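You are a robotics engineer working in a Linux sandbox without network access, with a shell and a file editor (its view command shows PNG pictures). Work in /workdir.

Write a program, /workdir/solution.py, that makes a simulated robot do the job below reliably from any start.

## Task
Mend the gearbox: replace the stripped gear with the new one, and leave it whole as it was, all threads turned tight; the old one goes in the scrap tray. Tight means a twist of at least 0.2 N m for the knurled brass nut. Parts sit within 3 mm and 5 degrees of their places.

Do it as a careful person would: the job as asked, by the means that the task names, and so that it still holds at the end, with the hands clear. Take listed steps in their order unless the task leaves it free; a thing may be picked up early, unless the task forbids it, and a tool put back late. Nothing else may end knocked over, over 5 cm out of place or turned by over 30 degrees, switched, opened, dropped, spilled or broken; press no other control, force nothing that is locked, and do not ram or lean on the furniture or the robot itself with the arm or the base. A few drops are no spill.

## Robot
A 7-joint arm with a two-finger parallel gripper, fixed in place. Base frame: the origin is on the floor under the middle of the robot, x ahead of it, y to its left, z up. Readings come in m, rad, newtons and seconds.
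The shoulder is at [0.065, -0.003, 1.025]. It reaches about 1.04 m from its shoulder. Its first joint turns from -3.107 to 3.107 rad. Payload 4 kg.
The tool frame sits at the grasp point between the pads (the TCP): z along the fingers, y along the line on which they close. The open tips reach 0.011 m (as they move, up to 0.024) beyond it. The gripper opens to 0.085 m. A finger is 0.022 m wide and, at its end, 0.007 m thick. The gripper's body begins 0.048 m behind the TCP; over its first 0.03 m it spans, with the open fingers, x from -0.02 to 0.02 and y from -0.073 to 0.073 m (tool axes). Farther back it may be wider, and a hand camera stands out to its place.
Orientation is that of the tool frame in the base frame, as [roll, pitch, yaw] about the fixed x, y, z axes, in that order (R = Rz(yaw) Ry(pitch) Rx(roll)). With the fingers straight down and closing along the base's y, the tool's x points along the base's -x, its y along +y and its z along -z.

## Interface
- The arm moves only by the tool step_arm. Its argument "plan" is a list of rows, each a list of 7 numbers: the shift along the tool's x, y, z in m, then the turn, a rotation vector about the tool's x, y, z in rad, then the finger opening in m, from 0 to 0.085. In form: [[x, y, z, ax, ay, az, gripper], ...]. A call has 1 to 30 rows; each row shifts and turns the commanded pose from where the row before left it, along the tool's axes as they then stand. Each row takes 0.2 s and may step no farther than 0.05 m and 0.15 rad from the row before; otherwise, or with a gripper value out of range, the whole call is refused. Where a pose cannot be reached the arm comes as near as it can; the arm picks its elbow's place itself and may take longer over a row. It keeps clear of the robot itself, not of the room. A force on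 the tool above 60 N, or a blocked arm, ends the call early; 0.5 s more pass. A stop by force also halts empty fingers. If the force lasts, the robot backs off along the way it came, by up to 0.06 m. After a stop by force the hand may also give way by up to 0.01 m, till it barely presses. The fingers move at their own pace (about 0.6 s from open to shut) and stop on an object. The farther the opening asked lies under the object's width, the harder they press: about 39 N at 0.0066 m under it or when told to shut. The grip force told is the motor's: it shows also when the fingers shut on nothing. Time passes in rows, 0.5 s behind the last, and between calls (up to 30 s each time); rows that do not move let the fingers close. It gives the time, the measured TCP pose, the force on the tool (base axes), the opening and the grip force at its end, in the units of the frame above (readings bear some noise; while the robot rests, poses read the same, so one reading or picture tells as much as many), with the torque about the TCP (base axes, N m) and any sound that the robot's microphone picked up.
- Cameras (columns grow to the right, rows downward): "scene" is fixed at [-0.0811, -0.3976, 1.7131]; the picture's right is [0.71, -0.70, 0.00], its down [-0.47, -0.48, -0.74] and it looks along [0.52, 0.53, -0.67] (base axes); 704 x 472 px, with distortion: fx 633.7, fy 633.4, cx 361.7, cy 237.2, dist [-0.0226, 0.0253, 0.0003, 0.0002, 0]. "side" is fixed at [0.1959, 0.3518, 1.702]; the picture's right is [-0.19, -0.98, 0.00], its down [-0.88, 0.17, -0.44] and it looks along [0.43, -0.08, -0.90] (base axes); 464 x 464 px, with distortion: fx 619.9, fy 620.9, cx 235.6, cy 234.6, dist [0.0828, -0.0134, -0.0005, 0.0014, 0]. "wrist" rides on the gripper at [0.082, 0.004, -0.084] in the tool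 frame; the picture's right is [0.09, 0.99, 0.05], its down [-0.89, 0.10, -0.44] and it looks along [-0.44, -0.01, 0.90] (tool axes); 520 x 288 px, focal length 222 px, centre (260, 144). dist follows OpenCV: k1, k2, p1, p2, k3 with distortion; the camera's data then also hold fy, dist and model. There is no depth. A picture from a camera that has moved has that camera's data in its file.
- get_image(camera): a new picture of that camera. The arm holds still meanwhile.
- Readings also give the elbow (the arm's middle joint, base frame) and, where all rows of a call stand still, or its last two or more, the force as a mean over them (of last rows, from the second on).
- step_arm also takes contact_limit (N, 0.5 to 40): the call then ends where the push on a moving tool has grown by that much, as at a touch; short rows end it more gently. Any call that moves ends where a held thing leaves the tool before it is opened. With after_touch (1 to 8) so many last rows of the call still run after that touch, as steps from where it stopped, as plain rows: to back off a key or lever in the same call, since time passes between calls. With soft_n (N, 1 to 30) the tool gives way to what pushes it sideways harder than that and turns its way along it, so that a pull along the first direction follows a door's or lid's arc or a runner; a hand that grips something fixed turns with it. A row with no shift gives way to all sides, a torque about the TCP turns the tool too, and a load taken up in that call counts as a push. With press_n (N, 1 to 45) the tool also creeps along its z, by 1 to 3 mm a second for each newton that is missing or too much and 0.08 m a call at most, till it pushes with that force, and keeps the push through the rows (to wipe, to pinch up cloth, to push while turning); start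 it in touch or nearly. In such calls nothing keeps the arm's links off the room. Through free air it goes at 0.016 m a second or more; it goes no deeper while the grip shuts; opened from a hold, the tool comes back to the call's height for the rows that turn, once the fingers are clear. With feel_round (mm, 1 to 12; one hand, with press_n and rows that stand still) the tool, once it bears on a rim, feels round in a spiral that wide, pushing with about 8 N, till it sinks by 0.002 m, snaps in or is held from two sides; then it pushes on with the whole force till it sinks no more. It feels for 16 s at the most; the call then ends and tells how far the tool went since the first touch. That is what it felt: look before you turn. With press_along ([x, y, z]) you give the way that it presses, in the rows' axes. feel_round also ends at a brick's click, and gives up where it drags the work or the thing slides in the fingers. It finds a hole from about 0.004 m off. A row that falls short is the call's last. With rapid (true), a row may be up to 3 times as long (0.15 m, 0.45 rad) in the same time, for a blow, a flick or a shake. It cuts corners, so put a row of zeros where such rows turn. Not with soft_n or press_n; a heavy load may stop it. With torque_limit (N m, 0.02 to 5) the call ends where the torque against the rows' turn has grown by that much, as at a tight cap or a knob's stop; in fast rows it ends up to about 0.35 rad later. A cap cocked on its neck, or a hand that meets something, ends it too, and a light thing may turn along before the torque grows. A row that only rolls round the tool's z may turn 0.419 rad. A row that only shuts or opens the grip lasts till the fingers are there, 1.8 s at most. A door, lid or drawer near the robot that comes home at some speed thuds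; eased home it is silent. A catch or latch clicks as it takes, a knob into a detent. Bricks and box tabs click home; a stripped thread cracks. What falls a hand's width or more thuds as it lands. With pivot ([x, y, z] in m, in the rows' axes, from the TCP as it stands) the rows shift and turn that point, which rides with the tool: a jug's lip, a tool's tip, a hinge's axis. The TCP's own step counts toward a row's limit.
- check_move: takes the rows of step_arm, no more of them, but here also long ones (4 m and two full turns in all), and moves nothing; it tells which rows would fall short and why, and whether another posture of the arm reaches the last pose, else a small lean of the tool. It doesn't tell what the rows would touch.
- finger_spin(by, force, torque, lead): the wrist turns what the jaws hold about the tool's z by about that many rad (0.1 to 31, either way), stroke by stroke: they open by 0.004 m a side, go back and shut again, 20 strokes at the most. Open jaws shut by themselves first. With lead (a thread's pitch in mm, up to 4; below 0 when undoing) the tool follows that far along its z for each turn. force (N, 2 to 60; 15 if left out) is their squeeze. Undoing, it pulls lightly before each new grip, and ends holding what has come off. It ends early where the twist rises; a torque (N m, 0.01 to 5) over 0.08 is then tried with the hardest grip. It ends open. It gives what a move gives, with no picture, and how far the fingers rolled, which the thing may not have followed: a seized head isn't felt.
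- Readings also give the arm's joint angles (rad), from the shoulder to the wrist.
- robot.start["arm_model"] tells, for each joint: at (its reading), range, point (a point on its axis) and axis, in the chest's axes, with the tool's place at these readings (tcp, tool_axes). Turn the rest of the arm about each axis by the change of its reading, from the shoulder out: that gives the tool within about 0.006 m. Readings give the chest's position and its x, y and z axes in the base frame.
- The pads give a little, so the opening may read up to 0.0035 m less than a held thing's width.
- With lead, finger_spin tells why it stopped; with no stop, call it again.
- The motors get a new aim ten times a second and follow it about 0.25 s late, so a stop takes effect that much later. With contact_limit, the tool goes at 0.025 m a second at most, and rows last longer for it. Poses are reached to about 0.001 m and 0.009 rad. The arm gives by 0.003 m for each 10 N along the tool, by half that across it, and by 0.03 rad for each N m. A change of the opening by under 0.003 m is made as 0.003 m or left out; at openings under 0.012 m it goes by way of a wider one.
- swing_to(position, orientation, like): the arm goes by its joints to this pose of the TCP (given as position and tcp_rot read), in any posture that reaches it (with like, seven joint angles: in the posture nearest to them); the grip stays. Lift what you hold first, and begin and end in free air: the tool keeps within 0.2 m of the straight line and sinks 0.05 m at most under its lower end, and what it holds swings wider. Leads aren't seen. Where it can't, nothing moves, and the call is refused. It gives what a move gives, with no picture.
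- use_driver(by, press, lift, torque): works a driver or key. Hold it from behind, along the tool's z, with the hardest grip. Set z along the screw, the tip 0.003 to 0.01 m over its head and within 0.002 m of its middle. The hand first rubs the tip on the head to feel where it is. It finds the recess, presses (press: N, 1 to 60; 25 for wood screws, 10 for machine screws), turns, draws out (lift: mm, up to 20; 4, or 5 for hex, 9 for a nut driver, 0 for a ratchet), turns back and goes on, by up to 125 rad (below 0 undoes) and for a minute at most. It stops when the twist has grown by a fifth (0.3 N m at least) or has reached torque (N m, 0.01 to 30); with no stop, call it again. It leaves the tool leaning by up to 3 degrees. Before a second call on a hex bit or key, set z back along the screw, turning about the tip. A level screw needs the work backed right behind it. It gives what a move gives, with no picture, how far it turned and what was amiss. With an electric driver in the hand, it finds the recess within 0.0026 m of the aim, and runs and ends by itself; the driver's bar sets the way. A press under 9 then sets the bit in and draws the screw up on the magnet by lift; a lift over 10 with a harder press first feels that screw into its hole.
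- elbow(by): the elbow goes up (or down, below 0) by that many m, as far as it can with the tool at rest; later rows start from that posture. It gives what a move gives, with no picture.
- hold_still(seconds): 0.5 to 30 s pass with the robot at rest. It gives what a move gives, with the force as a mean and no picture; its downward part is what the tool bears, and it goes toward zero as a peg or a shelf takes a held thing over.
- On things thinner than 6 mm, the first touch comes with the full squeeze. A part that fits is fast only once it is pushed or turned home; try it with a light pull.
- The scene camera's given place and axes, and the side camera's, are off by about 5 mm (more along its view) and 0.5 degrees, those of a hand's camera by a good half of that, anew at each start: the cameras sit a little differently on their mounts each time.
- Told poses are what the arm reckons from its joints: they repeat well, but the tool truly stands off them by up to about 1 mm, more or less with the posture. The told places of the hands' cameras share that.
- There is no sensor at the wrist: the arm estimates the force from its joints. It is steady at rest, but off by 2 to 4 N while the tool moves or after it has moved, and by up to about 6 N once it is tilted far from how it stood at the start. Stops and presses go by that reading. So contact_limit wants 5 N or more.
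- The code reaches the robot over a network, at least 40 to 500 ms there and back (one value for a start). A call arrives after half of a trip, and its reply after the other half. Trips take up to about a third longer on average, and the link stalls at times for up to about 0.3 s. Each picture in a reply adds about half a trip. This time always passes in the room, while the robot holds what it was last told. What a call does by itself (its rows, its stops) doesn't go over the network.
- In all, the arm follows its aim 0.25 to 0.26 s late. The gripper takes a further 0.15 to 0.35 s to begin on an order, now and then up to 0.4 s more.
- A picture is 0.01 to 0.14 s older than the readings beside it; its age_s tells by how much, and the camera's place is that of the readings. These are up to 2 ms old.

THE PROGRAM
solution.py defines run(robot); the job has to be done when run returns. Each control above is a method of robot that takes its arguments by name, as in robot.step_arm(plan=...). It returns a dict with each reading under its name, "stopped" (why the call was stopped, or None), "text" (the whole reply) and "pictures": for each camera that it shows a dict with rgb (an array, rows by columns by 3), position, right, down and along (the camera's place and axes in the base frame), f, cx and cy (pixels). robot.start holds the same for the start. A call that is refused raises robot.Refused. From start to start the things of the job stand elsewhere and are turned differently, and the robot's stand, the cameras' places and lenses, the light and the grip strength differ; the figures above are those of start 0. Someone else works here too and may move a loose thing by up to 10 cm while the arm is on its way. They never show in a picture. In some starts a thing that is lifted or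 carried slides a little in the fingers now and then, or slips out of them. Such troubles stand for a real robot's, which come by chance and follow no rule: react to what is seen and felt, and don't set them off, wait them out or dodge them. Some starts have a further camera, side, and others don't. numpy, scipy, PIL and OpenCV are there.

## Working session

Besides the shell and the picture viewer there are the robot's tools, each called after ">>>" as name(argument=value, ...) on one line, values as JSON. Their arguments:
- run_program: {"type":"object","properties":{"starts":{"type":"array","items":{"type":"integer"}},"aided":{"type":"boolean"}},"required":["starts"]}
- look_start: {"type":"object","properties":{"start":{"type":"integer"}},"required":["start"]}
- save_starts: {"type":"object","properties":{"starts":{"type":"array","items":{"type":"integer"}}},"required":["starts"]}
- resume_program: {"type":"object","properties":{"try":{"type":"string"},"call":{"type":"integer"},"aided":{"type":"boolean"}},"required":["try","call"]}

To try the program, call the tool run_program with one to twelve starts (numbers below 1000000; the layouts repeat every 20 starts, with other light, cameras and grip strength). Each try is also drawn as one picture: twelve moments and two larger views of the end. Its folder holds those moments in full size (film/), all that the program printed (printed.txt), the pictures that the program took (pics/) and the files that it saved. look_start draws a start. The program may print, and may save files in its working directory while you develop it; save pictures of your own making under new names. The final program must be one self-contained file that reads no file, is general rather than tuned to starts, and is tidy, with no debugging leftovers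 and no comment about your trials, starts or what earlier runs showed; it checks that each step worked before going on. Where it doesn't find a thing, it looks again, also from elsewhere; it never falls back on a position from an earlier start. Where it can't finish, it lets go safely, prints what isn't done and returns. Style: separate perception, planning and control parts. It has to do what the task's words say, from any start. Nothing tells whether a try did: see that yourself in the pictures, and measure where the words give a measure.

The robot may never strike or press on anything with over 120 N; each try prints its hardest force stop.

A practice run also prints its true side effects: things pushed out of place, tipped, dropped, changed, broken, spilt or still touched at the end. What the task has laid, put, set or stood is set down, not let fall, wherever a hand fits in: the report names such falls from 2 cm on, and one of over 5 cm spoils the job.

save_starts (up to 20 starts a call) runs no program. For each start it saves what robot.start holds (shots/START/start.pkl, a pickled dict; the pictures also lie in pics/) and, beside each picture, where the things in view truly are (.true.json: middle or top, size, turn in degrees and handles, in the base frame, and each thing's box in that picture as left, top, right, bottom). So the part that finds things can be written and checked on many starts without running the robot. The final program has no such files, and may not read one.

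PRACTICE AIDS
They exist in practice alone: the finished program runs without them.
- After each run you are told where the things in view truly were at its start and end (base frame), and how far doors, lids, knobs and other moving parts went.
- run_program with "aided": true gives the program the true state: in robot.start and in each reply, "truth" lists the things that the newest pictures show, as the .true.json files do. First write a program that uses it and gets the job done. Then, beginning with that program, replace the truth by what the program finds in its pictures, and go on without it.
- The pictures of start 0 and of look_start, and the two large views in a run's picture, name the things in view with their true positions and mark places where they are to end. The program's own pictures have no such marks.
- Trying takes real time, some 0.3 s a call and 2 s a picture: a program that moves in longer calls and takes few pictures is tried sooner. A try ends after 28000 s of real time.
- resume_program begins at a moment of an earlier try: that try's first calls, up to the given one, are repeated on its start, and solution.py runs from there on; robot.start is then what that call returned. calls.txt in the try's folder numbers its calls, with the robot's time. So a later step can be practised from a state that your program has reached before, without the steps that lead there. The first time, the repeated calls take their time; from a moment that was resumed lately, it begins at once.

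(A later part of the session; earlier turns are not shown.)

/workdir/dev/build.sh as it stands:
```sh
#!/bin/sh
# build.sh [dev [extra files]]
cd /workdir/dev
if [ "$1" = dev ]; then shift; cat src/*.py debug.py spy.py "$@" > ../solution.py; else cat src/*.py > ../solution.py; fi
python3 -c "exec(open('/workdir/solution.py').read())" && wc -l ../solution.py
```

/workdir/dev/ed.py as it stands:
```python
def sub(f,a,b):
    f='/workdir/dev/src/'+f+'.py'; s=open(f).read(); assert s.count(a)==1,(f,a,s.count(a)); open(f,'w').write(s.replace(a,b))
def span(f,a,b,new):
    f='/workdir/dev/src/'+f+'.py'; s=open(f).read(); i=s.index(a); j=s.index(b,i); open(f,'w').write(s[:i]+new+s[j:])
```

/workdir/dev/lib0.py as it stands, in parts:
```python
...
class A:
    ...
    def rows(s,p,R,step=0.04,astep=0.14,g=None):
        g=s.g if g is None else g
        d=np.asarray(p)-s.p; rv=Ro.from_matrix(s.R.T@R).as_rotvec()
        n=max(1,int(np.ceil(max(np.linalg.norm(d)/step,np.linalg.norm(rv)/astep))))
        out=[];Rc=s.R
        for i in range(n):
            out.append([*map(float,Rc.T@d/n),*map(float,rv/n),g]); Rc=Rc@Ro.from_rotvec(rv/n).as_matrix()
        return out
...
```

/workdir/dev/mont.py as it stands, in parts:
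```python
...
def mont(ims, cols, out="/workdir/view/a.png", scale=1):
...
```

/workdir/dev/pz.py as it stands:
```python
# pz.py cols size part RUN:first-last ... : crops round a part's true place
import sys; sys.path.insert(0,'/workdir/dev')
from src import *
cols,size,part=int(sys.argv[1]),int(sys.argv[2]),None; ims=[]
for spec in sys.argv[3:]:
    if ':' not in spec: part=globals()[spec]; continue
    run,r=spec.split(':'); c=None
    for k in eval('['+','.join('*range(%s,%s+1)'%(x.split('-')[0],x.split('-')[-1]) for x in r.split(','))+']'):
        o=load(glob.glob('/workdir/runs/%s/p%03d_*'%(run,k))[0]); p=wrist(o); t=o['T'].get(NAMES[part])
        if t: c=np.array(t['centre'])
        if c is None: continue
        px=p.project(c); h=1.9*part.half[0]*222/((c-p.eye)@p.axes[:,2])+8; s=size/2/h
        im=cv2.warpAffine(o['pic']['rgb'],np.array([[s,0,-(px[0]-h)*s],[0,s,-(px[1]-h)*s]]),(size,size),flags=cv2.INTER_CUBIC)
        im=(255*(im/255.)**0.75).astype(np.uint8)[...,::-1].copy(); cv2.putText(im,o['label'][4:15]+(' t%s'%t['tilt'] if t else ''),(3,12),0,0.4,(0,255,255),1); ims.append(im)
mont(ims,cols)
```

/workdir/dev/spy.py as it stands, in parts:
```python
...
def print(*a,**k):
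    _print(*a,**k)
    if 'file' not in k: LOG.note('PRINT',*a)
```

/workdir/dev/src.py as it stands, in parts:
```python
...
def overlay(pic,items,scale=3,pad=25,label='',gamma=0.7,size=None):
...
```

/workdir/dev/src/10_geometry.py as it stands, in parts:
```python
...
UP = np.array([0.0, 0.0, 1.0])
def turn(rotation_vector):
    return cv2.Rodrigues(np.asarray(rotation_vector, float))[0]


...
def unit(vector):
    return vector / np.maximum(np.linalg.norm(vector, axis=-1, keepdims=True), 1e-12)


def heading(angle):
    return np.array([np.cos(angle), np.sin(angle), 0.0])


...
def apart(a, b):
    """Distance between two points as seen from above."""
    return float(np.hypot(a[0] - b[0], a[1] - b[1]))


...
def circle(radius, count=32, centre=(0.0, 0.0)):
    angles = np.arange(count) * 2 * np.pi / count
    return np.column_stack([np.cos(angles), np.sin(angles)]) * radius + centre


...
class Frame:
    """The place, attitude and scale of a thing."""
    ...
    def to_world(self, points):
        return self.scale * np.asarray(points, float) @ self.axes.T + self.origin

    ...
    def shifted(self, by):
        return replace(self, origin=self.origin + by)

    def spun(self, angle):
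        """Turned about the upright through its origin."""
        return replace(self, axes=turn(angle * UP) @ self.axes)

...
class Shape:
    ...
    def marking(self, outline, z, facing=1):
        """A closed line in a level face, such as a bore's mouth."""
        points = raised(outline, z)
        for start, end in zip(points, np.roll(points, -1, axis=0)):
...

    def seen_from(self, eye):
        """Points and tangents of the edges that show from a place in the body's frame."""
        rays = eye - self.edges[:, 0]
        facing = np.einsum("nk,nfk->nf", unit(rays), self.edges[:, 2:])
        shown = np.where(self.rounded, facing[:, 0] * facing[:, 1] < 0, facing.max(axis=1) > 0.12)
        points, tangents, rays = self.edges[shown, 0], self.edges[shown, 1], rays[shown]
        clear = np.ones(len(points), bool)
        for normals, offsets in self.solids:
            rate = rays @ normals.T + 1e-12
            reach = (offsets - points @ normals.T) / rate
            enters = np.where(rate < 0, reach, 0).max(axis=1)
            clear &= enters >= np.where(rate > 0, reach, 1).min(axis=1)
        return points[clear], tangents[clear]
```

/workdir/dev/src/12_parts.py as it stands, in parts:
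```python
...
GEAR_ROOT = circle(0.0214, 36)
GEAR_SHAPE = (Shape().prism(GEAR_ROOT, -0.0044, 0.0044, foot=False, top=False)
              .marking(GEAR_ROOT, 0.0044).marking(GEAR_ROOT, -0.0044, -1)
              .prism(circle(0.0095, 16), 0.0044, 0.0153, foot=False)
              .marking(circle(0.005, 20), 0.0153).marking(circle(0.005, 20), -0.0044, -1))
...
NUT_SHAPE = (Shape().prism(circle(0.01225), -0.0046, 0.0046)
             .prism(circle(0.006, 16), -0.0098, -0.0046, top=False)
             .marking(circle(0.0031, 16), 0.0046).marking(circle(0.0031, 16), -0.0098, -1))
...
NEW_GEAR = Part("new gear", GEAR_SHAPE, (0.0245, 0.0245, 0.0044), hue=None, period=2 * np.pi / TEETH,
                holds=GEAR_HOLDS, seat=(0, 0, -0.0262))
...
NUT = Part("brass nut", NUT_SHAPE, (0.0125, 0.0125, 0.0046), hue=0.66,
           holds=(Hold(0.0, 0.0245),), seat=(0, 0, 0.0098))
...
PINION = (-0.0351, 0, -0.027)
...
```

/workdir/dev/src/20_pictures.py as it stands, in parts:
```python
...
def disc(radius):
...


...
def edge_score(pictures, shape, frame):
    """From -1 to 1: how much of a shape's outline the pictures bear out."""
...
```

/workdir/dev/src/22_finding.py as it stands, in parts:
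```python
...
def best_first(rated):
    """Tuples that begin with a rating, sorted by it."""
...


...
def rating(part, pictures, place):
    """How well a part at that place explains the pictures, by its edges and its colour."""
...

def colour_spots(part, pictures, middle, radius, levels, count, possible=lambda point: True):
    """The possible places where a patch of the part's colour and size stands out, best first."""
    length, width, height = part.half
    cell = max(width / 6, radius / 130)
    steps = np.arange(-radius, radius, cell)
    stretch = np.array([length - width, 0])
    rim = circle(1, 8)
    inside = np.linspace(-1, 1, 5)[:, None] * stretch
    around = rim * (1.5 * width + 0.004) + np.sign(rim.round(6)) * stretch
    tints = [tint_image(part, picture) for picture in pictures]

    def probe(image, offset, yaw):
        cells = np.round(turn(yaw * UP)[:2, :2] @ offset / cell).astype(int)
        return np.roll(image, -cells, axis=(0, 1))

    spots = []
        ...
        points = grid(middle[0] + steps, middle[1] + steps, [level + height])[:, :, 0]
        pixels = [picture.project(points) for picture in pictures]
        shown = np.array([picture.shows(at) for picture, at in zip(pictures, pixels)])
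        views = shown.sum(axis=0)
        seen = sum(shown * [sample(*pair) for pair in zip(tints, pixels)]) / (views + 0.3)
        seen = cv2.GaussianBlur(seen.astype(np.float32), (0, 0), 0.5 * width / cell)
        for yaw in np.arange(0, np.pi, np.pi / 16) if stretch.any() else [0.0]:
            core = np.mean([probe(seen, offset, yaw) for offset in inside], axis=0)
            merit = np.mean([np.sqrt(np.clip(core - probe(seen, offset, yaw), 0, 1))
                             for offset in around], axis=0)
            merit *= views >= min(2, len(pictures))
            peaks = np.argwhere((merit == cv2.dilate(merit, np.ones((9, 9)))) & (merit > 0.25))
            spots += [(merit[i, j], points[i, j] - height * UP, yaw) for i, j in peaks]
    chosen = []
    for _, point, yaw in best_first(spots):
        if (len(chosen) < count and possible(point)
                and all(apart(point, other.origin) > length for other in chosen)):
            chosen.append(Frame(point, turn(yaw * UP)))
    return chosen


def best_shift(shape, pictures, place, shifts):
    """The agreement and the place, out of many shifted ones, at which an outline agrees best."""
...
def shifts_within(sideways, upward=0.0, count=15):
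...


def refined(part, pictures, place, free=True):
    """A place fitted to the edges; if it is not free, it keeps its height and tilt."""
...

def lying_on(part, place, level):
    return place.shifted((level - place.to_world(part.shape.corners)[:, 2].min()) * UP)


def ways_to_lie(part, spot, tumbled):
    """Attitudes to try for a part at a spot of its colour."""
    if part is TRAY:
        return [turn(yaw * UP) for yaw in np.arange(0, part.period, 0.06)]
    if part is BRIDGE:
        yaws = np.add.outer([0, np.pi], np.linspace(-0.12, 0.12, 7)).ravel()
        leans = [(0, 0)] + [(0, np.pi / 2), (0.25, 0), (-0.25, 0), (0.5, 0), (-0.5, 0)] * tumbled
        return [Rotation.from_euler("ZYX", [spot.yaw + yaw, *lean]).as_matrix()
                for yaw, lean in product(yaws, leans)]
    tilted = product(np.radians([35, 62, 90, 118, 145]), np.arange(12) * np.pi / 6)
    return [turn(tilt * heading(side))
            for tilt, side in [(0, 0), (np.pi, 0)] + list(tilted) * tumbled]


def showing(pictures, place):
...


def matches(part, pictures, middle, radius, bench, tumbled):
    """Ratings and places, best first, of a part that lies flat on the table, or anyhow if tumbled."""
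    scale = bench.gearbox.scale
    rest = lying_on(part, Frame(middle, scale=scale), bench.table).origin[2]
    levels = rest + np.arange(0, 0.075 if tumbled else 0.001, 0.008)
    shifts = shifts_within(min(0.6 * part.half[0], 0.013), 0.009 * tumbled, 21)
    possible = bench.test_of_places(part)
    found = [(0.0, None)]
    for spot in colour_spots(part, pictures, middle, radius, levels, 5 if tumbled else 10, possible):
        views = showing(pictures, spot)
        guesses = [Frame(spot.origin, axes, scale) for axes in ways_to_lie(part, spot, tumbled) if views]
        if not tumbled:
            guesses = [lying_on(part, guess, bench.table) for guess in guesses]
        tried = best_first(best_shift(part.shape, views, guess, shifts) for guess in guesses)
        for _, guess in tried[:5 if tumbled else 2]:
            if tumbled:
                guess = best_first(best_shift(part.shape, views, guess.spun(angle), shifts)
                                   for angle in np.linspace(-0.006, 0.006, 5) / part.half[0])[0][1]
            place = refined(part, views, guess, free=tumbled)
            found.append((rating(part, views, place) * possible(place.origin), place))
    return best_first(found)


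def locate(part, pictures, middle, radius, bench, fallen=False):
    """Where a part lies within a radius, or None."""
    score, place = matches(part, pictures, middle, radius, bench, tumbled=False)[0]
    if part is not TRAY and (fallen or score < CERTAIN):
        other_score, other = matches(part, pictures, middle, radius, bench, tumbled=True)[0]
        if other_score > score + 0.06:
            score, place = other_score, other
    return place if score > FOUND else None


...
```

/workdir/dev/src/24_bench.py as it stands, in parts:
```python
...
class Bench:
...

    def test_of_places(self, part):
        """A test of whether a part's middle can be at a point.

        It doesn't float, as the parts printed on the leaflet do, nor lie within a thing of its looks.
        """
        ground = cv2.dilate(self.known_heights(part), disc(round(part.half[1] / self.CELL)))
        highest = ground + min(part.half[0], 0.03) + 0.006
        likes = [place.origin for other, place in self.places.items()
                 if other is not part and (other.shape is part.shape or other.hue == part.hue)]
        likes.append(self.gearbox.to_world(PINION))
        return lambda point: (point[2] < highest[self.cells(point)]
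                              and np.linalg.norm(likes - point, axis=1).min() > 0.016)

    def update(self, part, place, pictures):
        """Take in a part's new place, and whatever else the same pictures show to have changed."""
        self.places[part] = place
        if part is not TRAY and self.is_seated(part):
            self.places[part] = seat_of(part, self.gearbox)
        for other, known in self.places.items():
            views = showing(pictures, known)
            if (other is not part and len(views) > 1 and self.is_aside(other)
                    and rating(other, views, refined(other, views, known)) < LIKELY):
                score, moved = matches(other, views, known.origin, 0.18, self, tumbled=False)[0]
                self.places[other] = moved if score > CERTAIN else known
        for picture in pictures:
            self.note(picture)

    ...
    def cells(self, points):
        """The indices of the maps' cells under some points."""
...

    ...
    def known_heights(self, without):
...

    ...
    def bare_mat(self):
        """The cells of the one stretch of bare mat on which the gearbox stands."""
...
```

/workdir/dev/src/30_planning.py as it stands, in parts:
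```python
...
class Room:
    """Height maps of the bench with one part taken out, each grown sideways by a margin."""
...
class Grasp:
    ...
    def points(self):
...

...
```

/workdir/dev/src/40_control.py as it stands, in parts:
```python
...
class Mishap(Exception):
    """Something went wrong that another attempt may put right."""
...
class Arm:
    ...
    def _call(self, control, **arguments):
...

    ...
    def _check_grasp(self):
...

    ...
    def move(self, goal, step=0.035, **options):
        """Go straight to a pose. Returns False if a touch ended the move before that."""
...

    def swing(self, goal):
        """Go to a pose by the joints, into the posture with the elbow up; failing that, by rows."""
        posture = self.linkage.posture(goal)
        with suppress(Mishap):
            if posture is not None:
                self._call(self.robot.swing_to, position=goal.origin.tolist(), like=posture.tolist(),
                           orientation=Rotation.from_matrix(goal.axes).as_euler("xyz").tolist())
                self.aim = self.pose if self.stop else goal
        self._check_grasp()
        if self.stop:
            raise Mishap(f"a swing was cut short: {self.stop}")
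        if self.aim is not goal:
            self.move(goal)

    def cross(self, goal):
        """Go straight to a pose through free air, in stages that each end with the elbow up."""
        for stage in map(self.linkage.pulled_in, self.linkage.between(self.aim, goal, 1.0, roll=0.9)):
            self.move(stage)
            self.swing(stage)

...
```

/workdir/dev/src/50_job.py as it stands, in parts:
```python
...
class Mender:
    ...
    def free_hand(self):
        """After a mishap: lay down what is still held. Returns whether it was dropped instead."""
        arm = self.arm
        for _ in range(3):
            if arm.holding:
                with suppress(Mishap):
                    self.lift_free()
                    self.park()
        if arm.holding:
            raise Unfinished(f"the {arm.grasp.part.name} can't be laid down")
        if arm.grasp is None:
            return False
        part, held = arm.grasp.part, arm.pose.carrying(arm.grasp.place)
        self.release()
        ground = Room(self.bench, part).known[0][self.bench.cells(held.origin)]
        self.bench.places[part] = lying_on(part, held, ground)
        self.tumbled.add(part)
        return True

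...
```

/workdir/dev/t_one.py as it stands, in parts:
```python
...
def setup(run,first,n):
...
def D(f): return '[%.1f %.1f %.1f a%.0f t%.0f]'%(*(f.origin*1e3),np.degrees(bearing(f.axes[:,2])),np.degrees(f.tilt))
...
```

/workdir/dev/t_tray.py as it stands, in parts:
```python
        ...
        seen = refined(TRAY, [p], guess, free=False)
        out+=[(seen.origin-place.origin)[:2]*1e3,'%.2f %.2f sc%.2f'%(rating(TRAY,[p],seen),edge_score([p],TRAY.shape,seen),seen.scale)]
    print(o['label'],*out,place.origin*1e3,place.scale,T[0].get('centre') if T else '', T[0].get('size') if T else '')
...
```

View /workdir/view/a.png

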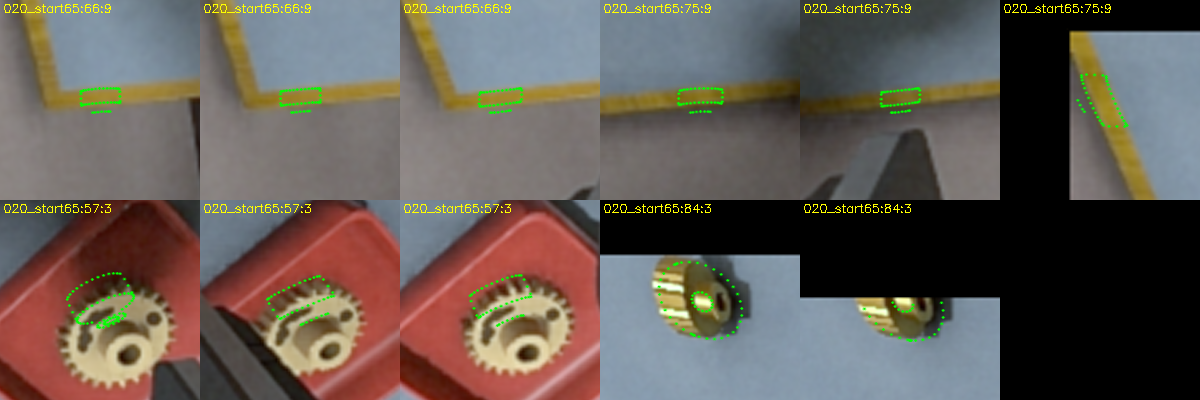

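View /workdir/view/b.png

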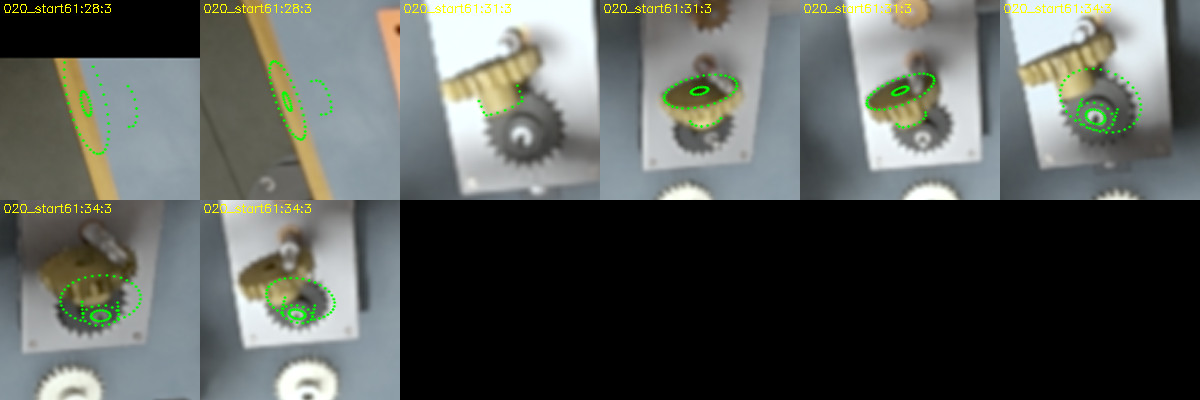

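```bash
cd /workdir/dev && python3 - <<'E'
from ed import *
span('22_finding','def matches(','def locate(','''def guesses_at(part, spot, eye, ground, tumbled):
    """Places for a part along the line of sight to a spot: on the ground, or higher if tumbled."""
    sight = (eye - spot.origin) / (eye - spot.origin)[2]
    for axes in ways_to_lie(part, spot, tumbled):
        guess = replace(spot, axes=axes)
        rise = ground - lowest_level(part, guess)
        yield guess.shifted(sight * (max(rise, 0) if tumbled else rise))


def matches(part, pictures, middle, radius, bench, tumbled):
    """Ratings and places, best first, of a part that lies flat on the table, or anyhow if tumbled."""
    scale = bench.gearbox.scale
    rest = lying_on(part, Frame(middle, scale=scale), bench.table).origin[2]
    levels = rest + np.arange(0, 0.075 if tumbled else 0.001, 0.008)
    shifts = shifts_within(min(0.6 * part.half[0], 0.013), 0.009 * tumbled, 21)
    possible = bench.test_of_places(part)
    found = [(0.0, None)]
    for spot in colour_spots(part, pictures, middle, radius, levels, 5 if tumbled else 10, possible):
        views = showing(pictures, spot)
        if not views:
            continue
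        eye = np.mean([view.eye for view in views], axis=0)
        ground = bench.ground_under(part, spot.origin) if tumbled else bench.table
        tried = best_first(best_shift(part.shape, views, guess, shifts)
                           for guess in guesses_at(part, replace(spot, scale=scale), eye, ground, tumbled))
        for _, guess in tried[:5 if tumbled else 2]:
            if tumbled:
                guess = best_first(best_shift(part.shape, views, guess.spun(angle), shifts)
                                   for angle in np.linspace(-0.006, 0.006, 5) / part.half[0])[0][1]
            place = refined(part, views, guess, free=tumbled)
            if possible(place.origin) and lowest_level(part, place) > bench.table - 0.006:
                found.append((rating(part, views, place), place))
    return best_first(found)


''')
sub('22_finding','''def lying_on(part, place, level):
    return place.shifted((level - place.to_world(part.shape.corners)[:, 2].min()) * UP)
''','''def lowest_level(part, place):
    return place.to_world(part.shape.corners)[:, 2].min()


def lying_on(part, place, level):
    return place.shifted((level - lowest_level(part, place)) * UP)
''')
sub('24_bench','''    def test_of_places(self, part):''','''    def ground_under(self, part, point):
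        """The lowest level on which a part with its middle over a point can rest."""
        return self.known_heights(part)[self.cells(circle(part.half[0] / 2, centre=point[:2]))].min()

    def test_of_places(self, part):''')
sub('50_job','''        ground = Room(self.bench, part).known[0][self.bench.cells(held.origin)]
        self.bench.places[part] = lying_on(part, held, ground)''','''        ground = Room(self.bench, part).known[0][self.bench.cells(held.origin)]
        self.bench.places[part] = lying_on(part, held, ground)''')
span('40_control','    def swing(','    def cross(','''    def swing(self, goal):
        """Go to a pose by the joints, into the posture with the elbow up; failing that, by rows."""
        posture = self.linkage.posture(goal)
        try:
            if posture is None:
                raise Mishap("no such posture reaches the pose")
            self._call(self.robot.swing_to, position=goal.origin.tolist(), like=posture.tolist(),
                       orientation=Rotation.from_matrix(goal.axes).as_euler("xyz").tolist())
        except Mishap:
            self.move(goal)
            return
        self._check_grasp()
        if self.stop:
            raise Mishap(f"a swing was cut short: {self.stop}")
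        self.aim = goal

''')
E
cd .. && python3 dev/t_one.py OLD_GEAR 020_start61:28:3 020_start61:31:3 020_start61:34:3 > /tmp/a.txt & cd /workdir; python3 dev/t_one.py NUT 020_start65:66:9 020_start65:75:9 020_start65:84:3; wait; cat /tmp/a.txt
```

```text
020_start65:66:9 true [0.628, 0.317, 0.748] table 0.7367536181217915
['[525.0 429.4 746.6 a0 t0]', '[490.4 -134.8 746.6 a0 t0]', '[1058.1 169.8 746.6 a0 t0]', '[511.2 263.2 746.6 a0 t0]', '[518.1 -328.7 754.6 a0 t0]']
  0.46 [506.7 -327.3 743.7 a72 t43] edge 0.46
  0.46 [506.7 -327.1 743.9 a70 t43] edge 0.46
  0.36 [510.0 -320.7 749.0 a78 t45] edge 0.36
  0.31 [1061.9 171.2 747.9 a114 t28] edge 0.31
020_start65:75:9 true [0.628, 0.317, 0.748] table 0.7367536181217915
['[1040.8 214.8 746.6 a0 t0]', '[525.0 432.9 746.6 a0 t0]', '[628.9 315.2 746.6 a0 t0]', '[511.2 -314.8 746.6 a0 t0]', '[874.6 419.0 746.6 a0 t0]']
  0.50 [856.1 423.6 748.8 a100 t62] edge 0.50
  0.46 [858.9 421.4 752.0 a91 t61] edge 0.46
  0.41 [504.9 -327.3 742.4 a36 t39] edge 0.41
  0.41 [504.9 -327.3 742.5 a37 t39] edge 0.41
020_start65:84:3 true [0.628, 0.317, 0.748] table 0.7367536181217915
['[624.2 316.1 746.6 a0 t0]', '[688.8 105.7 802.6 a0 t0]', '[670.1 51.5 746.6 a0 t0]', '[684.7 91.1 786.6 a0 t0]', '[653.4 136.9 746.6 a0 t0]']
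  0.45 [654.6 133.7 763.2 a178 t67] edge 0.45
  0.42 [662.5 148.0 766.9 a-4 t113] edge 0.42
  0.37 [623.9 318.3 746.0 a-17 t72] edge 0.41
  0.36 [690.4 112.9 801.9 a176 t94] edge 0.36
020_start61:28:3 true [0.626, 0.245, 0.791] table 0.7330158342454907
['[625.5 238.1 769.4 a0 t0]', '[462.1 385.1 753.4 a0 t0]', '[780.6 205.5 761.4 a0 t0]', '[535.6 144.2 761.4 a0 t0]', '[466.2 360.6 761.4 a0 t0]']
  0.51 [624.3 248.1 788.0 a-80 t88] edge 0.46
  0.32 [476.0 370.1 761.5 a-5 t137] edge 0.32
  0.31 [623.4 238.6 778.5 a-90 t116] edge 0.31
  0.31 [620.5 249.8 789.9 a-154 t35] edge 0.31
020_start61:31:3 true [0.626, 0.245, 0.791] table 0.7330158342454907
['[624.7 238.4 769.4 a0 t0]', '[779.9 205.7 761.4 a0 t0]', '[534.9 140.4 761.4 a0 t0]', '[461.4 373.1 753.4 a0 t0]', '[461.4 307.8 761.4 a0 t0]']
  0.55 [624.6 250.0 792.1 a-78 t89] edge 0.51
  0.54 [624.6 249.9 792.0 a-79 t89] edge 0.51
  0.31 [625.7 250.7 788.9 a-61 t112] edge 0.31
  0.29 [457.5 362.5 757.7 a-15 t113] edge 0.29
020_start61:34:3 true [0.626, 0.245, 0.791] table 0.7330158342454907
['[625.7 238.1 769.4 a0 t0]', '[780.9 205.5 761.4 a0 t0]', '[462.4 401.5 761.4 a0 t0]', '[535.9 144.2 761.4 a0 t0]', '[462.4 315.7 761.4 a0 t0]']
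  0.45 [624.2 249.0 790.8 a-80 t89] edge 0.38
  0.30 [625.4 250.2 796.7 a-82 t35] edge 0.30
  0.29 [622.1 235.4 792.3 a-120 t151] edge 0.29
  0.27 [622.2 233.7 787.1 a-86 t147] edge 0.27
```

```bash
cd /workdir/dev && python3 - <<'E'
from ed import *
sub('22_finding','    rim = circle(1, 8)\n','    rim = circle(1, 16)\n')
sub('22_finding','''            merit = np.mean([np.sqrt(np.clip(core - probe(seen, offset, yaw), 0, 1))
                             for offset in around], axis=0)
            merit *= views >= min(2, len(pictures))
''','''            contrast = np.sqrt(np.clip([core - probe(seen, offset, yaw) for offset in around], 0, 1))
            bounded = np.maximum(contrast[:8], contrast[8:]).min(axis=0)  # unlike a stripe
            merit = (contrast.mean(axis=0) + bounded) / 2 * (views >= min(2, len(pictures)))
''')
E
cd .. && python3 dev/t_one.py OLD_GEAR 020_start61:28:3  020_start61:37:9 020_start61:46:9 > /tmp/a.txt & cd /workdir; sleep 1; python3 dev/t_one.py NUT 020_start65:66:9 020_start65:75:9 020_start65:57:3 020_start65:60:3; wait; cat /tmp/a.txt; python3 dev/pz.py 9 130 NUT 020_start65:66-83
```

```text
020_start65:66:9 true [0.628, 0.317, 0.748] table 0.7367536181217915
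['[525.0 432.9 746.6 a0 t0]', '[476.6 -321.8 746.6 a0 t0]', '[518.1 -328.7 754.6 a0 t0]', '[1058.1 169.8 746.6 a0 t0]', '[497.3 -138.3 746.6 a0 t0]']
  0.46 [506.7 -327.3 743.7 a72 t43] edge 0.46
  0.46 [506.7 -327.1 743.9 a70 t43] edge 0.46
  0.46 [485.5 -321.2 755.0 a-177 t58] edge 0.45
  0.46 [485.5 -321.7 754.9 a-176 t58] edge 0.45
020_start65:75:9 true [0.628, 0.317, 0.748] table 0.7367536181217915
['[521.6 436.3 746.6 a0 t0]', '[1040.8 214.8 746.6 a0 t0]', '[514.6 -328.7 754.6 a0 t0]', '[628.9 315.2 746.6 a0 t0]', '[473.1 -328.7 746.6 a0 t0]']
  0.42 [505.3 -327.7 742.2 a48 t39] edge 0.42
  0.40 [505.7 -328.0 742.2 a58 t40] edge 0.40
  0.40 [505.9 -328.1 742.3 a65 t40] edge 0.40
  0.40 [626.5 318.2 744.9 a57 t142] edge 0.40
020_start65:57:3 true [0.628, 0.317, 0.748] table 0.7367536181217915
['[738.3 -19.6 762.6 a0 t0]', '[505.0 -59.2 754.6 a0 t0]', '[677.9 172.1 802.6 a0 t0]', '[513.3 178.3 746.6 a0 t0]', '[665.4 186.6 746.6 a0 t0]']
  0.43 [742.3 -22.7 747.7 a107 t141] edge 0.43
  0.42 [741.8 -22.1 748.7 a108 t141] edge 0.42
  0.38 [493.1 -73.3 750.6 a178 t62] edge 0.38
  0.37 [505.6 166.3 749.3 a175 t59] edge 0.37
020_start65:60:3 true [0.628, 0.317, 0.748] table 0.7367536181217915
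['[506.1 241.8 746.6 a0 t0]', '[737.4 -35.3 754.6 a0 t0]', '[668.6 154.3 794.6 a0 t0]', '[691.6 156.4 746.6 a0 t0]', '[504.1 -18.6 754.6 a0 t0]']
  0.38 [739.8 -33.6 753.6 a-26 t59] edge 0.38
  0.33 [495.8 -19.7 743.9 a177 t57] edge 0.33
  0.29 [504.6 252.7 750.5 a177 t57] edge 0.29
  0.26 [507.3 234.8 746.1 a-2 t97] edge 0.26
020_start61:28:3 true [0.626, 0.245, 0.791] table 0.7330158342454907
['[621.4 238.1 769.4 a0 t0]', '[462.1 377.0 753.4 a0 t0]', '[535.6 144.2 761.4 a0 t0]', '[780.6 205.5 761.4 a0 t0]', '[462.1 315.7 753.4 a0 t0]']
  0.51 [624.3 248.1 788.0 a-80 t88] edge 0.46
  0.31 [620.4 250.0 790.0 a-153 t35] edge 0.31
  0.31 [623.4 238.6 778.5 a-90 t116] edge 0.31
  0.29 [623.2 238.3 779.3 a88 t68] edge 0.29
020_start61:37:9 true [0.626, 0.245, 0.791] table 0.7330158342454907
['[1067.2 -164.2 753.4 a0 t0]', '[426.1 -164.2 737.4 a0 t0]', '[626.2 244.1 785.4 a0 t0]', '[899.8 456.4 737.4 a0 t0]', '[540.5 -9.1 737.4 a0 t0]']
  0.42 [625.1 249.0 790.1 a-78 t90] edge 0.39
  0.34 [897.5 460.4 754.5 a168 t86] edge 0.34
  0.30 [894.0 452.1 754.8 a-8 t91] edge 0.30
  0.28 [892.9 451.2 755.2 a-14 t91] edge 0.28
020_start61:46:9 true [0.626, 0.245, 0.791] table 0.7330158342454907
['[626.2 244.1 785.4 a0 t0]', '[422.1 -188.7 737.4 a0 t0]', '[781.4 534.0 753.4 a0 t0]', '[765.1 468.7 753.4 a0 t0]', '[691.6 -17.2 737.4 a0 t0]']
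  0.46 [625.3 249.0 789.8 a-78 t90] edge 0.42
  0.46 [625.1 248.9 789.9 a-78 t90] edge 0.42
  0.36 [766.3 539.7 754.4 a-11 t120] edge 0.37
  0.35 [769.2 541.9 749.8 a-7 t134] edge 0.35
```

View /workdir/view/a.png

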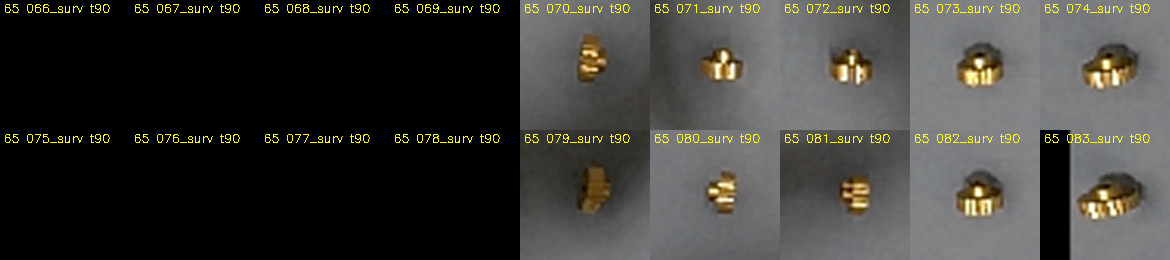

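```bash
cd /workdir/dev && python3 - <<'E'
from ed import *
span('24_bench','    def test_of_places(','    def update(','''    def odds_of_places(self, part):
        """A function that tells how likely a part's middle is to be at a point.

        It doesn't float, as the parts printed on the leaflet do, nor lie within a thing of its
        looks; and where the mat used to be bare, there is nothing else to take for it.
        """
        ground = cv2.dilate(self.known_heights(part), disc(round(part.half[1] / self.CELL)))
        highest, bare = ground + min(part.half[0], 0.03) + 0.006, self.bare_mat()
        likes = [place.origin for other, place in self.places.items()
                 if other is not part and (other.shape is part.shape or other.hue == part.hue)]
        likes.append(self.gearbox.to_world(PINION))

        def odds(point):
            cell = self.cells(point)
            possible = point[2] < highest[cell] and np.linalg.norm(likes - point, axis=1).min() > 0.016
            return possible * (1.25 if bare[cell] and ground[cell] < self.table + 0.001 else 1.0)

        return odds

''')
sub('22_finding','''count, possible=lambda point: True):
    """The possible places where a patch of the part's colour and size stands out, best first."""''','''count, odds=lambda point: 1.0):
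    """The places where a patch of the part's colour and size stands out, the likeliest first."""''')
sub('22_finding','''            peaks = np.argwhere((merit == cv2.dilate(merit, np.ones((9, 9)))) & (merit > 0.25))
            spots += [(merit[i, j], points[i, j] - height * UP, yaw) for i, j in peaks]
    chosen = []
    for _, point, yaw in best_first(spots):
        if (len(chosen) < count and possible(point)
                and all(apart(point, other.origin) > length for other in chosen)):
''','''            peaks = (merit == cv2.dilate(merit, np.ones((9, 9)))) & (merit > 0.25)
            spots += [(peak * odds(point) ** 2, point, yaw)
                      for peak, point in zip(merit[peaks], points[peaks] - height * UP)]
    chosen = []
    for weight, point, yaw in best_first(spots):
        if weight and len(chosen) < count and all(apart(point, spot.origin) > length for spot in chosen):
''')
sub('22_finding','    possible = bench.test_of_places(part)\n','    odds = bench.odds_of_places(part)\n')
sub('22_finding','5 if tumbled else 10, possible):','5 if tumbled else 10, odds):')
sub('22_finding','''            if possible(place.origin) and lowest_level(part, place) > bench.table - 0.006:
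                found.append((rating(part, views, place), place))''','''            if lowest_level(part, place) > bench.table - 0.006:
                found.append((rating(part, views, place) * odds(place.origin), place))''')
E
sed -i 's/test_of_places/odds_of_places/' t_one.py
cd .. && python3 dev/t_one.py NEW_GEAR 020_start22:49:3  020_start22:58:9 020_start22:67:9 > /tmp/a.txt & cd /workdir; sleep 1; python3 dev/t_one.py NUT 020_start65:66:9 020_start65:75:9 020_start65:84:3 020_start65:88:3; wait; cat /tmp/a.txt
```

```text
020_start65:66:9 true [0.628, 0.317, 0.748] table 0.7367536181217915
['[628.9 318.6 746.6 a0 t0]', '[525.0 432.9 746.6 a0 t0]', '[476.6 -321.8 746.6 a0 t0]', '[518.1 -328.7 754.6 a0 t0]', '[1058.1 169.8 746.6 a0 t0]']
  0.53 [624.0 317.9 750.0 a-109 t171] edge 0.42
  0.52 [627.1 317.4 746.4 a57 t142] edge 0.42
  0.52 [627.4 317.1 746.9 a54 t139] edge 0.42
  0.49 [626.9 318.8 743.9 a-16 t34] edge 0.39
020_start65:75:9 true [0.628, 0.317, 0.748] table 0.7367536181217915
['[628.9 315.2 746.6 a0 t0]', '[521.6 436.3 746.6 a0 t0]', '[867.7 415.5 754.6 a0 t0]', '[1040.8 214.8 746.6 a0 t0]', '[514.6 -328.7 754.6 a0 t0]']
  0.62 [854.5 417.0 747.9 a-94 t124] edge 0.49
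  0.51 [856.0 421.7 752.2 a97 t60] edge 0.51
  0.50 [857.4 423.6 749.6 a95 t59] edge 0.50
  0.50 [626.5 318.2 744.9 a57 t142] edge 0.40
020_start65:84:3 true [0.628, 0.317, 0.748] table 0.7367536181217915
['[624.2 316.1 746.6 a0 t0]', '[663.8 182.8 762.6 a0 t0]', '[674.2 191.1 786.6 a0 t0]', '[672.2 51.5 746.6 a0 t0]', '[688.8 99.4 802.6 a0 t0]']
  0.46 [623.9 318.3 746.0 a-17 t72] edge 0.41
  0.36 [690.5 112.9 802.1 a177 t93] edge 0.36
  0.35 [658.1 175.0 765.4 a179 t68] edge 0.35
  0.34 [680.1 186.4 766.6 a-92 t67] edge 0.34
020_start65:88:3 true [0.628, 0.317, 0.748] table 0.7367536181217915
['[626.2 318.3 746.6 a0 t0]', '[667.9 184.9 770.6 a0 t0]', '[659.5 174.5 746.6 a0 t0]', '[678.3 193.3 802.6 a0 t0]', '[659.5 139.1 754.6 a0 t0]']
  0.62 [626.5 317.4 746.0 a-17 t35] edge 0.50
  0.58 [631.1 316.1 755.1 a-48 t39] edge 0.46
  0.57 [626.8 317.7 746.5 a-31 t36] edge 0.46
  0.40 [654.8 134.4 764.5 a177 t68] edge 0.40
020_start22:49:3 true [] table 0.7440279554747019
['[528.7 -31.3 772.4 a0 t0]', '[471.6 79.0 756.4 a0 t0]', '[524.6 -63.9 748.4 a0 t0]', '[512.4 156.6 748.4 a0 t0]', '[561.4 -63.9 756.4 a0 t0]']
  0.45 [473.2 84.1 769.1 a156 t90] edge 0.35
  0.25 [506.3 164.5 761.6 a-85 t89] edge 0.25
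  0.23 [558.8 -60.9 760.2 a91 t122] edge 0.23
  0.21 [473.4 88.5 759.1 a149 t143] edge 0.21
020_start22:58:9 true [] table 0.7440279554747019
['[483.1 -220.9 756.4 a0 t0]', '[969.0 -220.9 772.4 a0 t0]', '[936.3 -220.9 748.4 a0 t0]', '[862.8 -212.7 748.4 a0 t0]', '[401.4 -196.4 748.4 a0 t0]']
  0.32 [483.0 -194.9 761.2 a-55 t117] edge 0.32
  0.27 [484.7 -195.0 761.2 a-71 t117] edge 0.27
  0.22 [847.9 -217.0 764.8 a-104 t62] edge -0.01
  0.21 [977.0 -219.2 772.7 a60 t88] edge 0.21
020_start22:67:9 true [] table 0.7440279554747019
['[969.0 -188.2 764.4 a0 t0]', '[862.8 -212.7 748.4 a0 t0]', '[483.1 -220.9 756.4 a0 t0]', '[719.9 85.4 748.4 a0 t0]', '[964.9 -0.4 772.4 a0 t0]']
  0.29 [483.8 -194.2 762.5 a-64 t119] edge 0.24
  0.25 [846.1 -203.8 767.2 a-12 t63] edge 0.25
  0.24 [484.3 -196.4 759.3 a-75 t119] edge 0.25
  0.22 [701.4 102.1 785.1 a-32 t94] edge 0.22
```

```bash
cd /workdir && cat > /tmp/t.py <<'E'
import sys; sys.path.insert(0,'/workdir/dev')
from t_one import *
ims=[]
def edge(o,a,s): return Frame(np.array(o),turn(np.pi/2*heading(np.radians(a+90))),s)
for first in (49,52):
    b,V,mid,rad,O=setup('020_start22',first,3)
    for a,o in ((-24,[.468,.086,.769]),(156,[.468,.086,.769]),(156,[.473,.084,.769]),(-24,[.473,.084,.769])):
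        g=best_shift(GEAR_SHAPE,V,edge(o,a,b.gearbox.scale),shifts_within(.003,.003))
        p=refined(NEW_GEAR,V,g[1]); print(first,'%.2f'%g[0],D(p),'%.2f %.2f'%(rating(NEW_GEAR,V,p),edge_score(V,GEAR_SHAPE,p)),b.odds_of_places(NEW_GEAR)(p.origin))
        if first==49 and o[0]<.47: ims+=[overlay(v,[(GEAR_SHAPE,p)],size=200) for v in V]
for first,n in ((88,3),(66,9)):
    b,V,mid,rad,O=setup('020_start65',first,n)
    for a in (-17,163):
        V=showing(V,edge([.628,.317,.749],a,1))
        g=best_first(best_shift(NUT_SHAPE,V,edge([.628,.317,.749],a+d,b.gearbox.scale),shifts_within(.005,.003)) for d in range(-90,90,10))[0]
        p=refined(NUT,V,g[1]); print(first,'%.2f'%g[0],D(p),'%.2f %.2f'%(rating(NUT,V,p),edge_score(V,NUT_SHAPE,p)))
        ims+=[overlay(v,[(NUT_SHAPE,p)],size=200,pad=10) for v in V[-3:]]
mont(ims,6)
E
python3 /tmp/t.py
```

```text
49 0.20 [463.6 87.5 767.5 a-25 t89] 0.18 0.18 1.0
49 0.26 [473.1 84.1 769.1 a156 t89] 0.44 0.34 1.0
49 0.43 [473.1 84.2 769.0 a156 t89] 0.44 0.34 1.0
49 0.13 [471.2 85.4 769.4 a-23 t96] 0.21 0.09 1.0
52 0.32 [464.7 88.0 766.5 a-23 t87] 0.20 0.20 1.0
52 0.48 [473.0 83.8 769.6 a155 t91] 0.58 0.43 1.0
52 0.53 [473.0 83.8 769.6 a155 t91] 0.58 0.43 1.0
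52 0.14 [470.9 85.6 772.9 a-24 t91] 0.17 0.09 1.0
88 0.32 [626.0 317.7 749.2 a-15 t89] 0.40 0.40
88 0.51 [625.9 317.7 749.1 a165 t91] 0.60 0.60
66 0.32 [625.3 317.7 749.4 a-15 t91] 0.32 0.32
66 0.33 [625.3 317.7 749.3 a165 t89] 0.33 0.33
```

View /workdir/view/a.png

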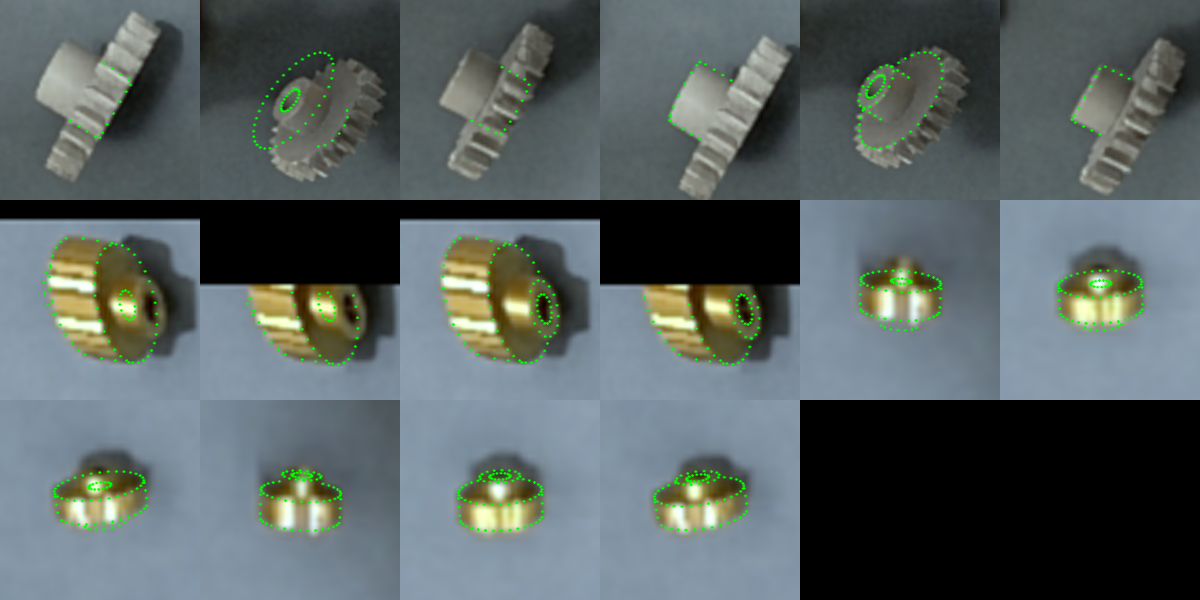

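```bash
cd /workdir/dev && python3 - <<'E'
from ed import *
sub('22_finding','np.arange(12) * np.pi / 6)\n    return [turn(tilt','np.arange(24) * np.pi / 12)\n    return [turn(tilt')
sub('22_finding','for angle in np.linspace(-0.006, 0.006, 5) / part.half[0])[0][1]','for angle in np.array([-0.002, 0, 0.002]) / part.half[0])[0][1]')
sub('12_parts','.marking(GEAR_ROOT, 0.0044).marking(GEAR_ROOT, -0.0044, -1)','.marking(GEAR_ROOT, 0.0044, 20).marking(GEAR_ROOT, -0.0044, -20)')
E
cd .. && python3 dev/t_one.py NEW_GEAR 020_start22:49:3  020_start22:52:3 020_start22:55:3  020_start22:58:9 020_start67:36:2 > /tmp/a.txt & cd /workdir; sleep 1; python3 dev/t_one.py NUT 020_start65:66:9 020_start65:84:3 020_start65:88:3;  python3 dev/t_one.py OLD_GEAR 020_start61:28:3 020_start61:34:3;  wait; cat /tmp/a.txt
```

```text
020_start65:66:9 true [0.628, 0.317, 0.748] table 0.7367536181217915
['[628.9 318.6 746.6 a0 t0]', '[525.0 432.9 746.6 a0 t0]', '[476.6 -321.8 746.6 a0 t0]', '[518.1 -328.7 754.6 a0 t0]', '[1058.1 169.8 746.6 a0 t0]']
  0.54 [626.8 317.4 746.2 a56 t137] edge 0.43
  0.53 [627.1 317.3 746.5 a55 t140] edge 0.43
  0.52 [627.5 317.0 746.9 a51 t137] edge 0.41
  0.51 [623.9 317.8 750.4 a-115 t174] edge 0.41
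020_start65:84:3 true [0.628, 0.317, 0.748] table 0.7367536181217915
['[624.2 316.1 746.6 a0 t0]', '[663.8 182.8 762.6 a0 t0]', '[674.2 191.1 786.6 a0 t0]', '[672.2 51.5 746.6 a0 t0]', '[688.8 99.4 802.6 a0 t0]']
  0.69 [625.7 317.8 748.8 a166 t91] edge 0.64
  0.57 [626.5 317.7 745.8 a-21 t36] edge 0.48
  0.57 [629.1 316.4 751.8 a-17 t54] edge 0.49
  0.53 [629.3 316.6 751.3 a-22 t34] edge 0.45
020_start65:88:3 true [0.628, 0.317, 0.748] table 0.7367536181217915
['[626.2 318.3 746.6 a0 t0]', '[667.9 184.9 770.6 a0 t0]', '[659.5 174.5 746.6 a0 t0]', '[678.3 193.3 802.6 a0 t0]', '[659.5 139.1 754.6 a0 t0]']
  0.77 [625.9 317.7 749.1 a166 t91] edge 0.61
  0.63 [628.6 317.7 743.2 a-73 t7] edge 0.50
  0.61 [625.8 317.9 744.0 a-29 t45] edge 0.49
  0.53 [626.0 317.5 749.8 a-18 t73] edge 0.42
020_start61:28:3 true [0.626, 0.245, 0.791] table 0.7330158342454907
['[621.4 238.1 769.4 a0 t0]', '[462.1 136.1 761.4 a0 t0]', '[462.1 377.0 753.4 a0 t0]', '[462.1 225.9 761.4 a0 t0]', '[535.6 144.2 761.4 a0 t0]']
  0.58 [624.5 249.0 789.9 a-80 t89] edge 0.51
  0.57 [624.6 249.0 789.8 a-80 t89] edge 0.50
  0.55 [467.6 154.2 759.2 a-5 t124] edge 0.44
  0.43 [455.9 208.6 750.9 a178 t62] edge 0.43
020_start61:34:3 true [0.626, 0.245, 0.791] table 0.7330158342454907
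['[621.6 238.1 769.4 a0 t0]', '[462.4 405.6 753.4 a0 t0]', '[462.4 230.0 761.4 a0 t0]', '[535.9 144.2 761.4 a0 t0]', '[780.9 205.5 761.4 a0 t0]']
  0.51 [624.2 249.1 790.8 a-80 t88] edge 0.45
  0.50 [624.4 249.1 790.5 a-79 t89] edge 0.45
  0.39 [449.4 200.9 759.3 a177 t59] edge 0.39
  0.31 [778.1 200.7 751.2 a-3 t66] edge 0.31
020_start22:49:3 true [] table 0.7440279554747019
['[528.7 -31.3 772.4 a0 t0]', '[471.6 79.0 756.4 a0 t0]', '[524.6 -63.9 748.4 a0 t0]', '[512.4 156.6 748.4 a0 t0]', '[561.4 -63.9 756.4 a0 t0]']
  0.56 [473.2 83.9 769.1 a155 t90] edge 0.46
  0.54 [473.2 83.9 769.2 a156 t90] edge 0.43
  0.25 [502.4 156.5 763.2 a15 t62] edge 0.25
  0.25 [493.4 169.7 769.8 a-169 t119] edge 0.25
020_start22:52:3 true [] table 0.7440279554747019
['[471.8 82.8 756.4 a0 t0]', '[627.0 54.2 796.4 a0 t0]', '[553.5 -60.1 748.4 a0 t0]', '[398.3 -19.3 748.4 a0 t0]', '[520.8 217.6 780.4 a0 t0]']
  0.58 [473.3 83.4 768.5 a154 t90] edge 0.54
  0.58 [473.4 83.4 768.4 a154 t90] edge 0.54
  0.42 [602.6 63.1 778.8 a-107 t90] edge 0.42
  0.38 [615.6 56.9 779.4 a-106 t92] edge 0.38
020_start22:55:3 true [] table 0.7440279554747019
['[471.9 79.4 756.4 a0 t0]', '[631.1 59.0 796.4 a0 t0]', '[504.5 165.1 772.4 a0 t0]', '[533.1 -59.4 748.4 a0 t0]', '[631.1 -51.3 764.4 a0 t0]']
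  0.61 [473.1 83.9 768.9 a156 t91] edge 0.45
  0.43 [473.4 83.5 768.1 a155 t90] edge 0.33
  0.28 [622.1 53.6 778.3 a-96 t88] edge 0.28
  0.27 [476.9 174.0 798.7 a6 t60] edge 0.27
020_start22:58:9 true [] table 0.7440279554747019
['[483.1 -220.9 756.4 a0 t0]', '[969.0 -220.9 772.4 a0 t0]', '[936.3 -220.9 748.4 a0 t0]', '[862.8 -212.7 748.4 a0 t0]', '[401.4 -196.4 748.4 a0 t0]']
  0.37 [986.4 -233.8 756.5 a146 t148] edge 0.37
  0.33 [876.6 -188.7 756.2 a-31 t41] edge 0.25
  0.32 [483.0 -194.9 761.2 a-55 t117] edge 0.32
  0.30 [925.3 -212.3 764.6 a148 t143] edge 0.30
020_start67:36:2 true [0.442, 0.141, 0.756] table 0.7455483057644401
['[423.6 -66.9 765.9 a0 t0]', '[623.7 -1.5 749.9 a0 t0]', '[440.0 121.0 757.9 a0 t0]', '[599.2 10.7 765.9 a0 t0]', '[550.2 43.4 789.9 a0 t0]']
  0.43 [612.7 16.2 765.5 a-63 t34] edge 0.43
  0.39 [597.8 33.9 779.8 a110 t144] edge 0.39
  0.39 [617.0 9.5 760.6 a-64 t33] edge 0.39
  0.35 [615.1 14.1 761.8 a113 t145] edge 0.35
```

```bash
cd /workdir/dev && python3 - <<'E'
from ed import *
sub('12_parts','.marking(GEAR_ROOT, 0.0044, 20).marking(GEAR_ROOT, -0.0044, -20)','.marking(GEAR_ROOT, 0.0044).marking(GEAR_ROOT, -0.0044, -1)')
sub('10_geometry','''        facing = np.einsum("nk,nfk->nf", unit(rays), self.edges[:, 2:])
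        shown = np.where(self.rounded, facing[:, 0] * facing[:, 1] < 0, facing.max(axis=1) > 0.12)
''','''        one, other = np.einsum("nk,nfk->fn", unit(rays), self.edges[:, 2:])
        grazing = 0.12 * (one != other)  # the edges of a face so foreshortened can't be told apart
        shown = np.where(self.rounded, one * other < 0, np.maximum(one, other) > grazing)
''')
sub('24_bench','''        ground = cv2.dilate(self.known_heights(part), disc(round(part.half[1] / self.CELL)))
        highest, bare = ground + min(part.half[0], 0.03) + 0.006, self.bare_mat()
''','''        body = disc(round(part.half[1] / self.CELL))
        ground = cv2.dilate(self.known_heights(part), body)
        highest = ground + min(part.half[0], 0.03) + 0.006
        bare = cv2.erode(np.uint8(self.bare_mat()), body, iterations=2) & (ground < self.table + 0.001)
''')
sub('24_bench','(1.25 if bare[cell] and ground[cell] < self.table + 0.001 else 1.0)','(1.25 if bare[cell] else 1.0)')
E
cd .. && dev/build.sh dev x_drop.py
```

```text
1892 ../solution.py
```

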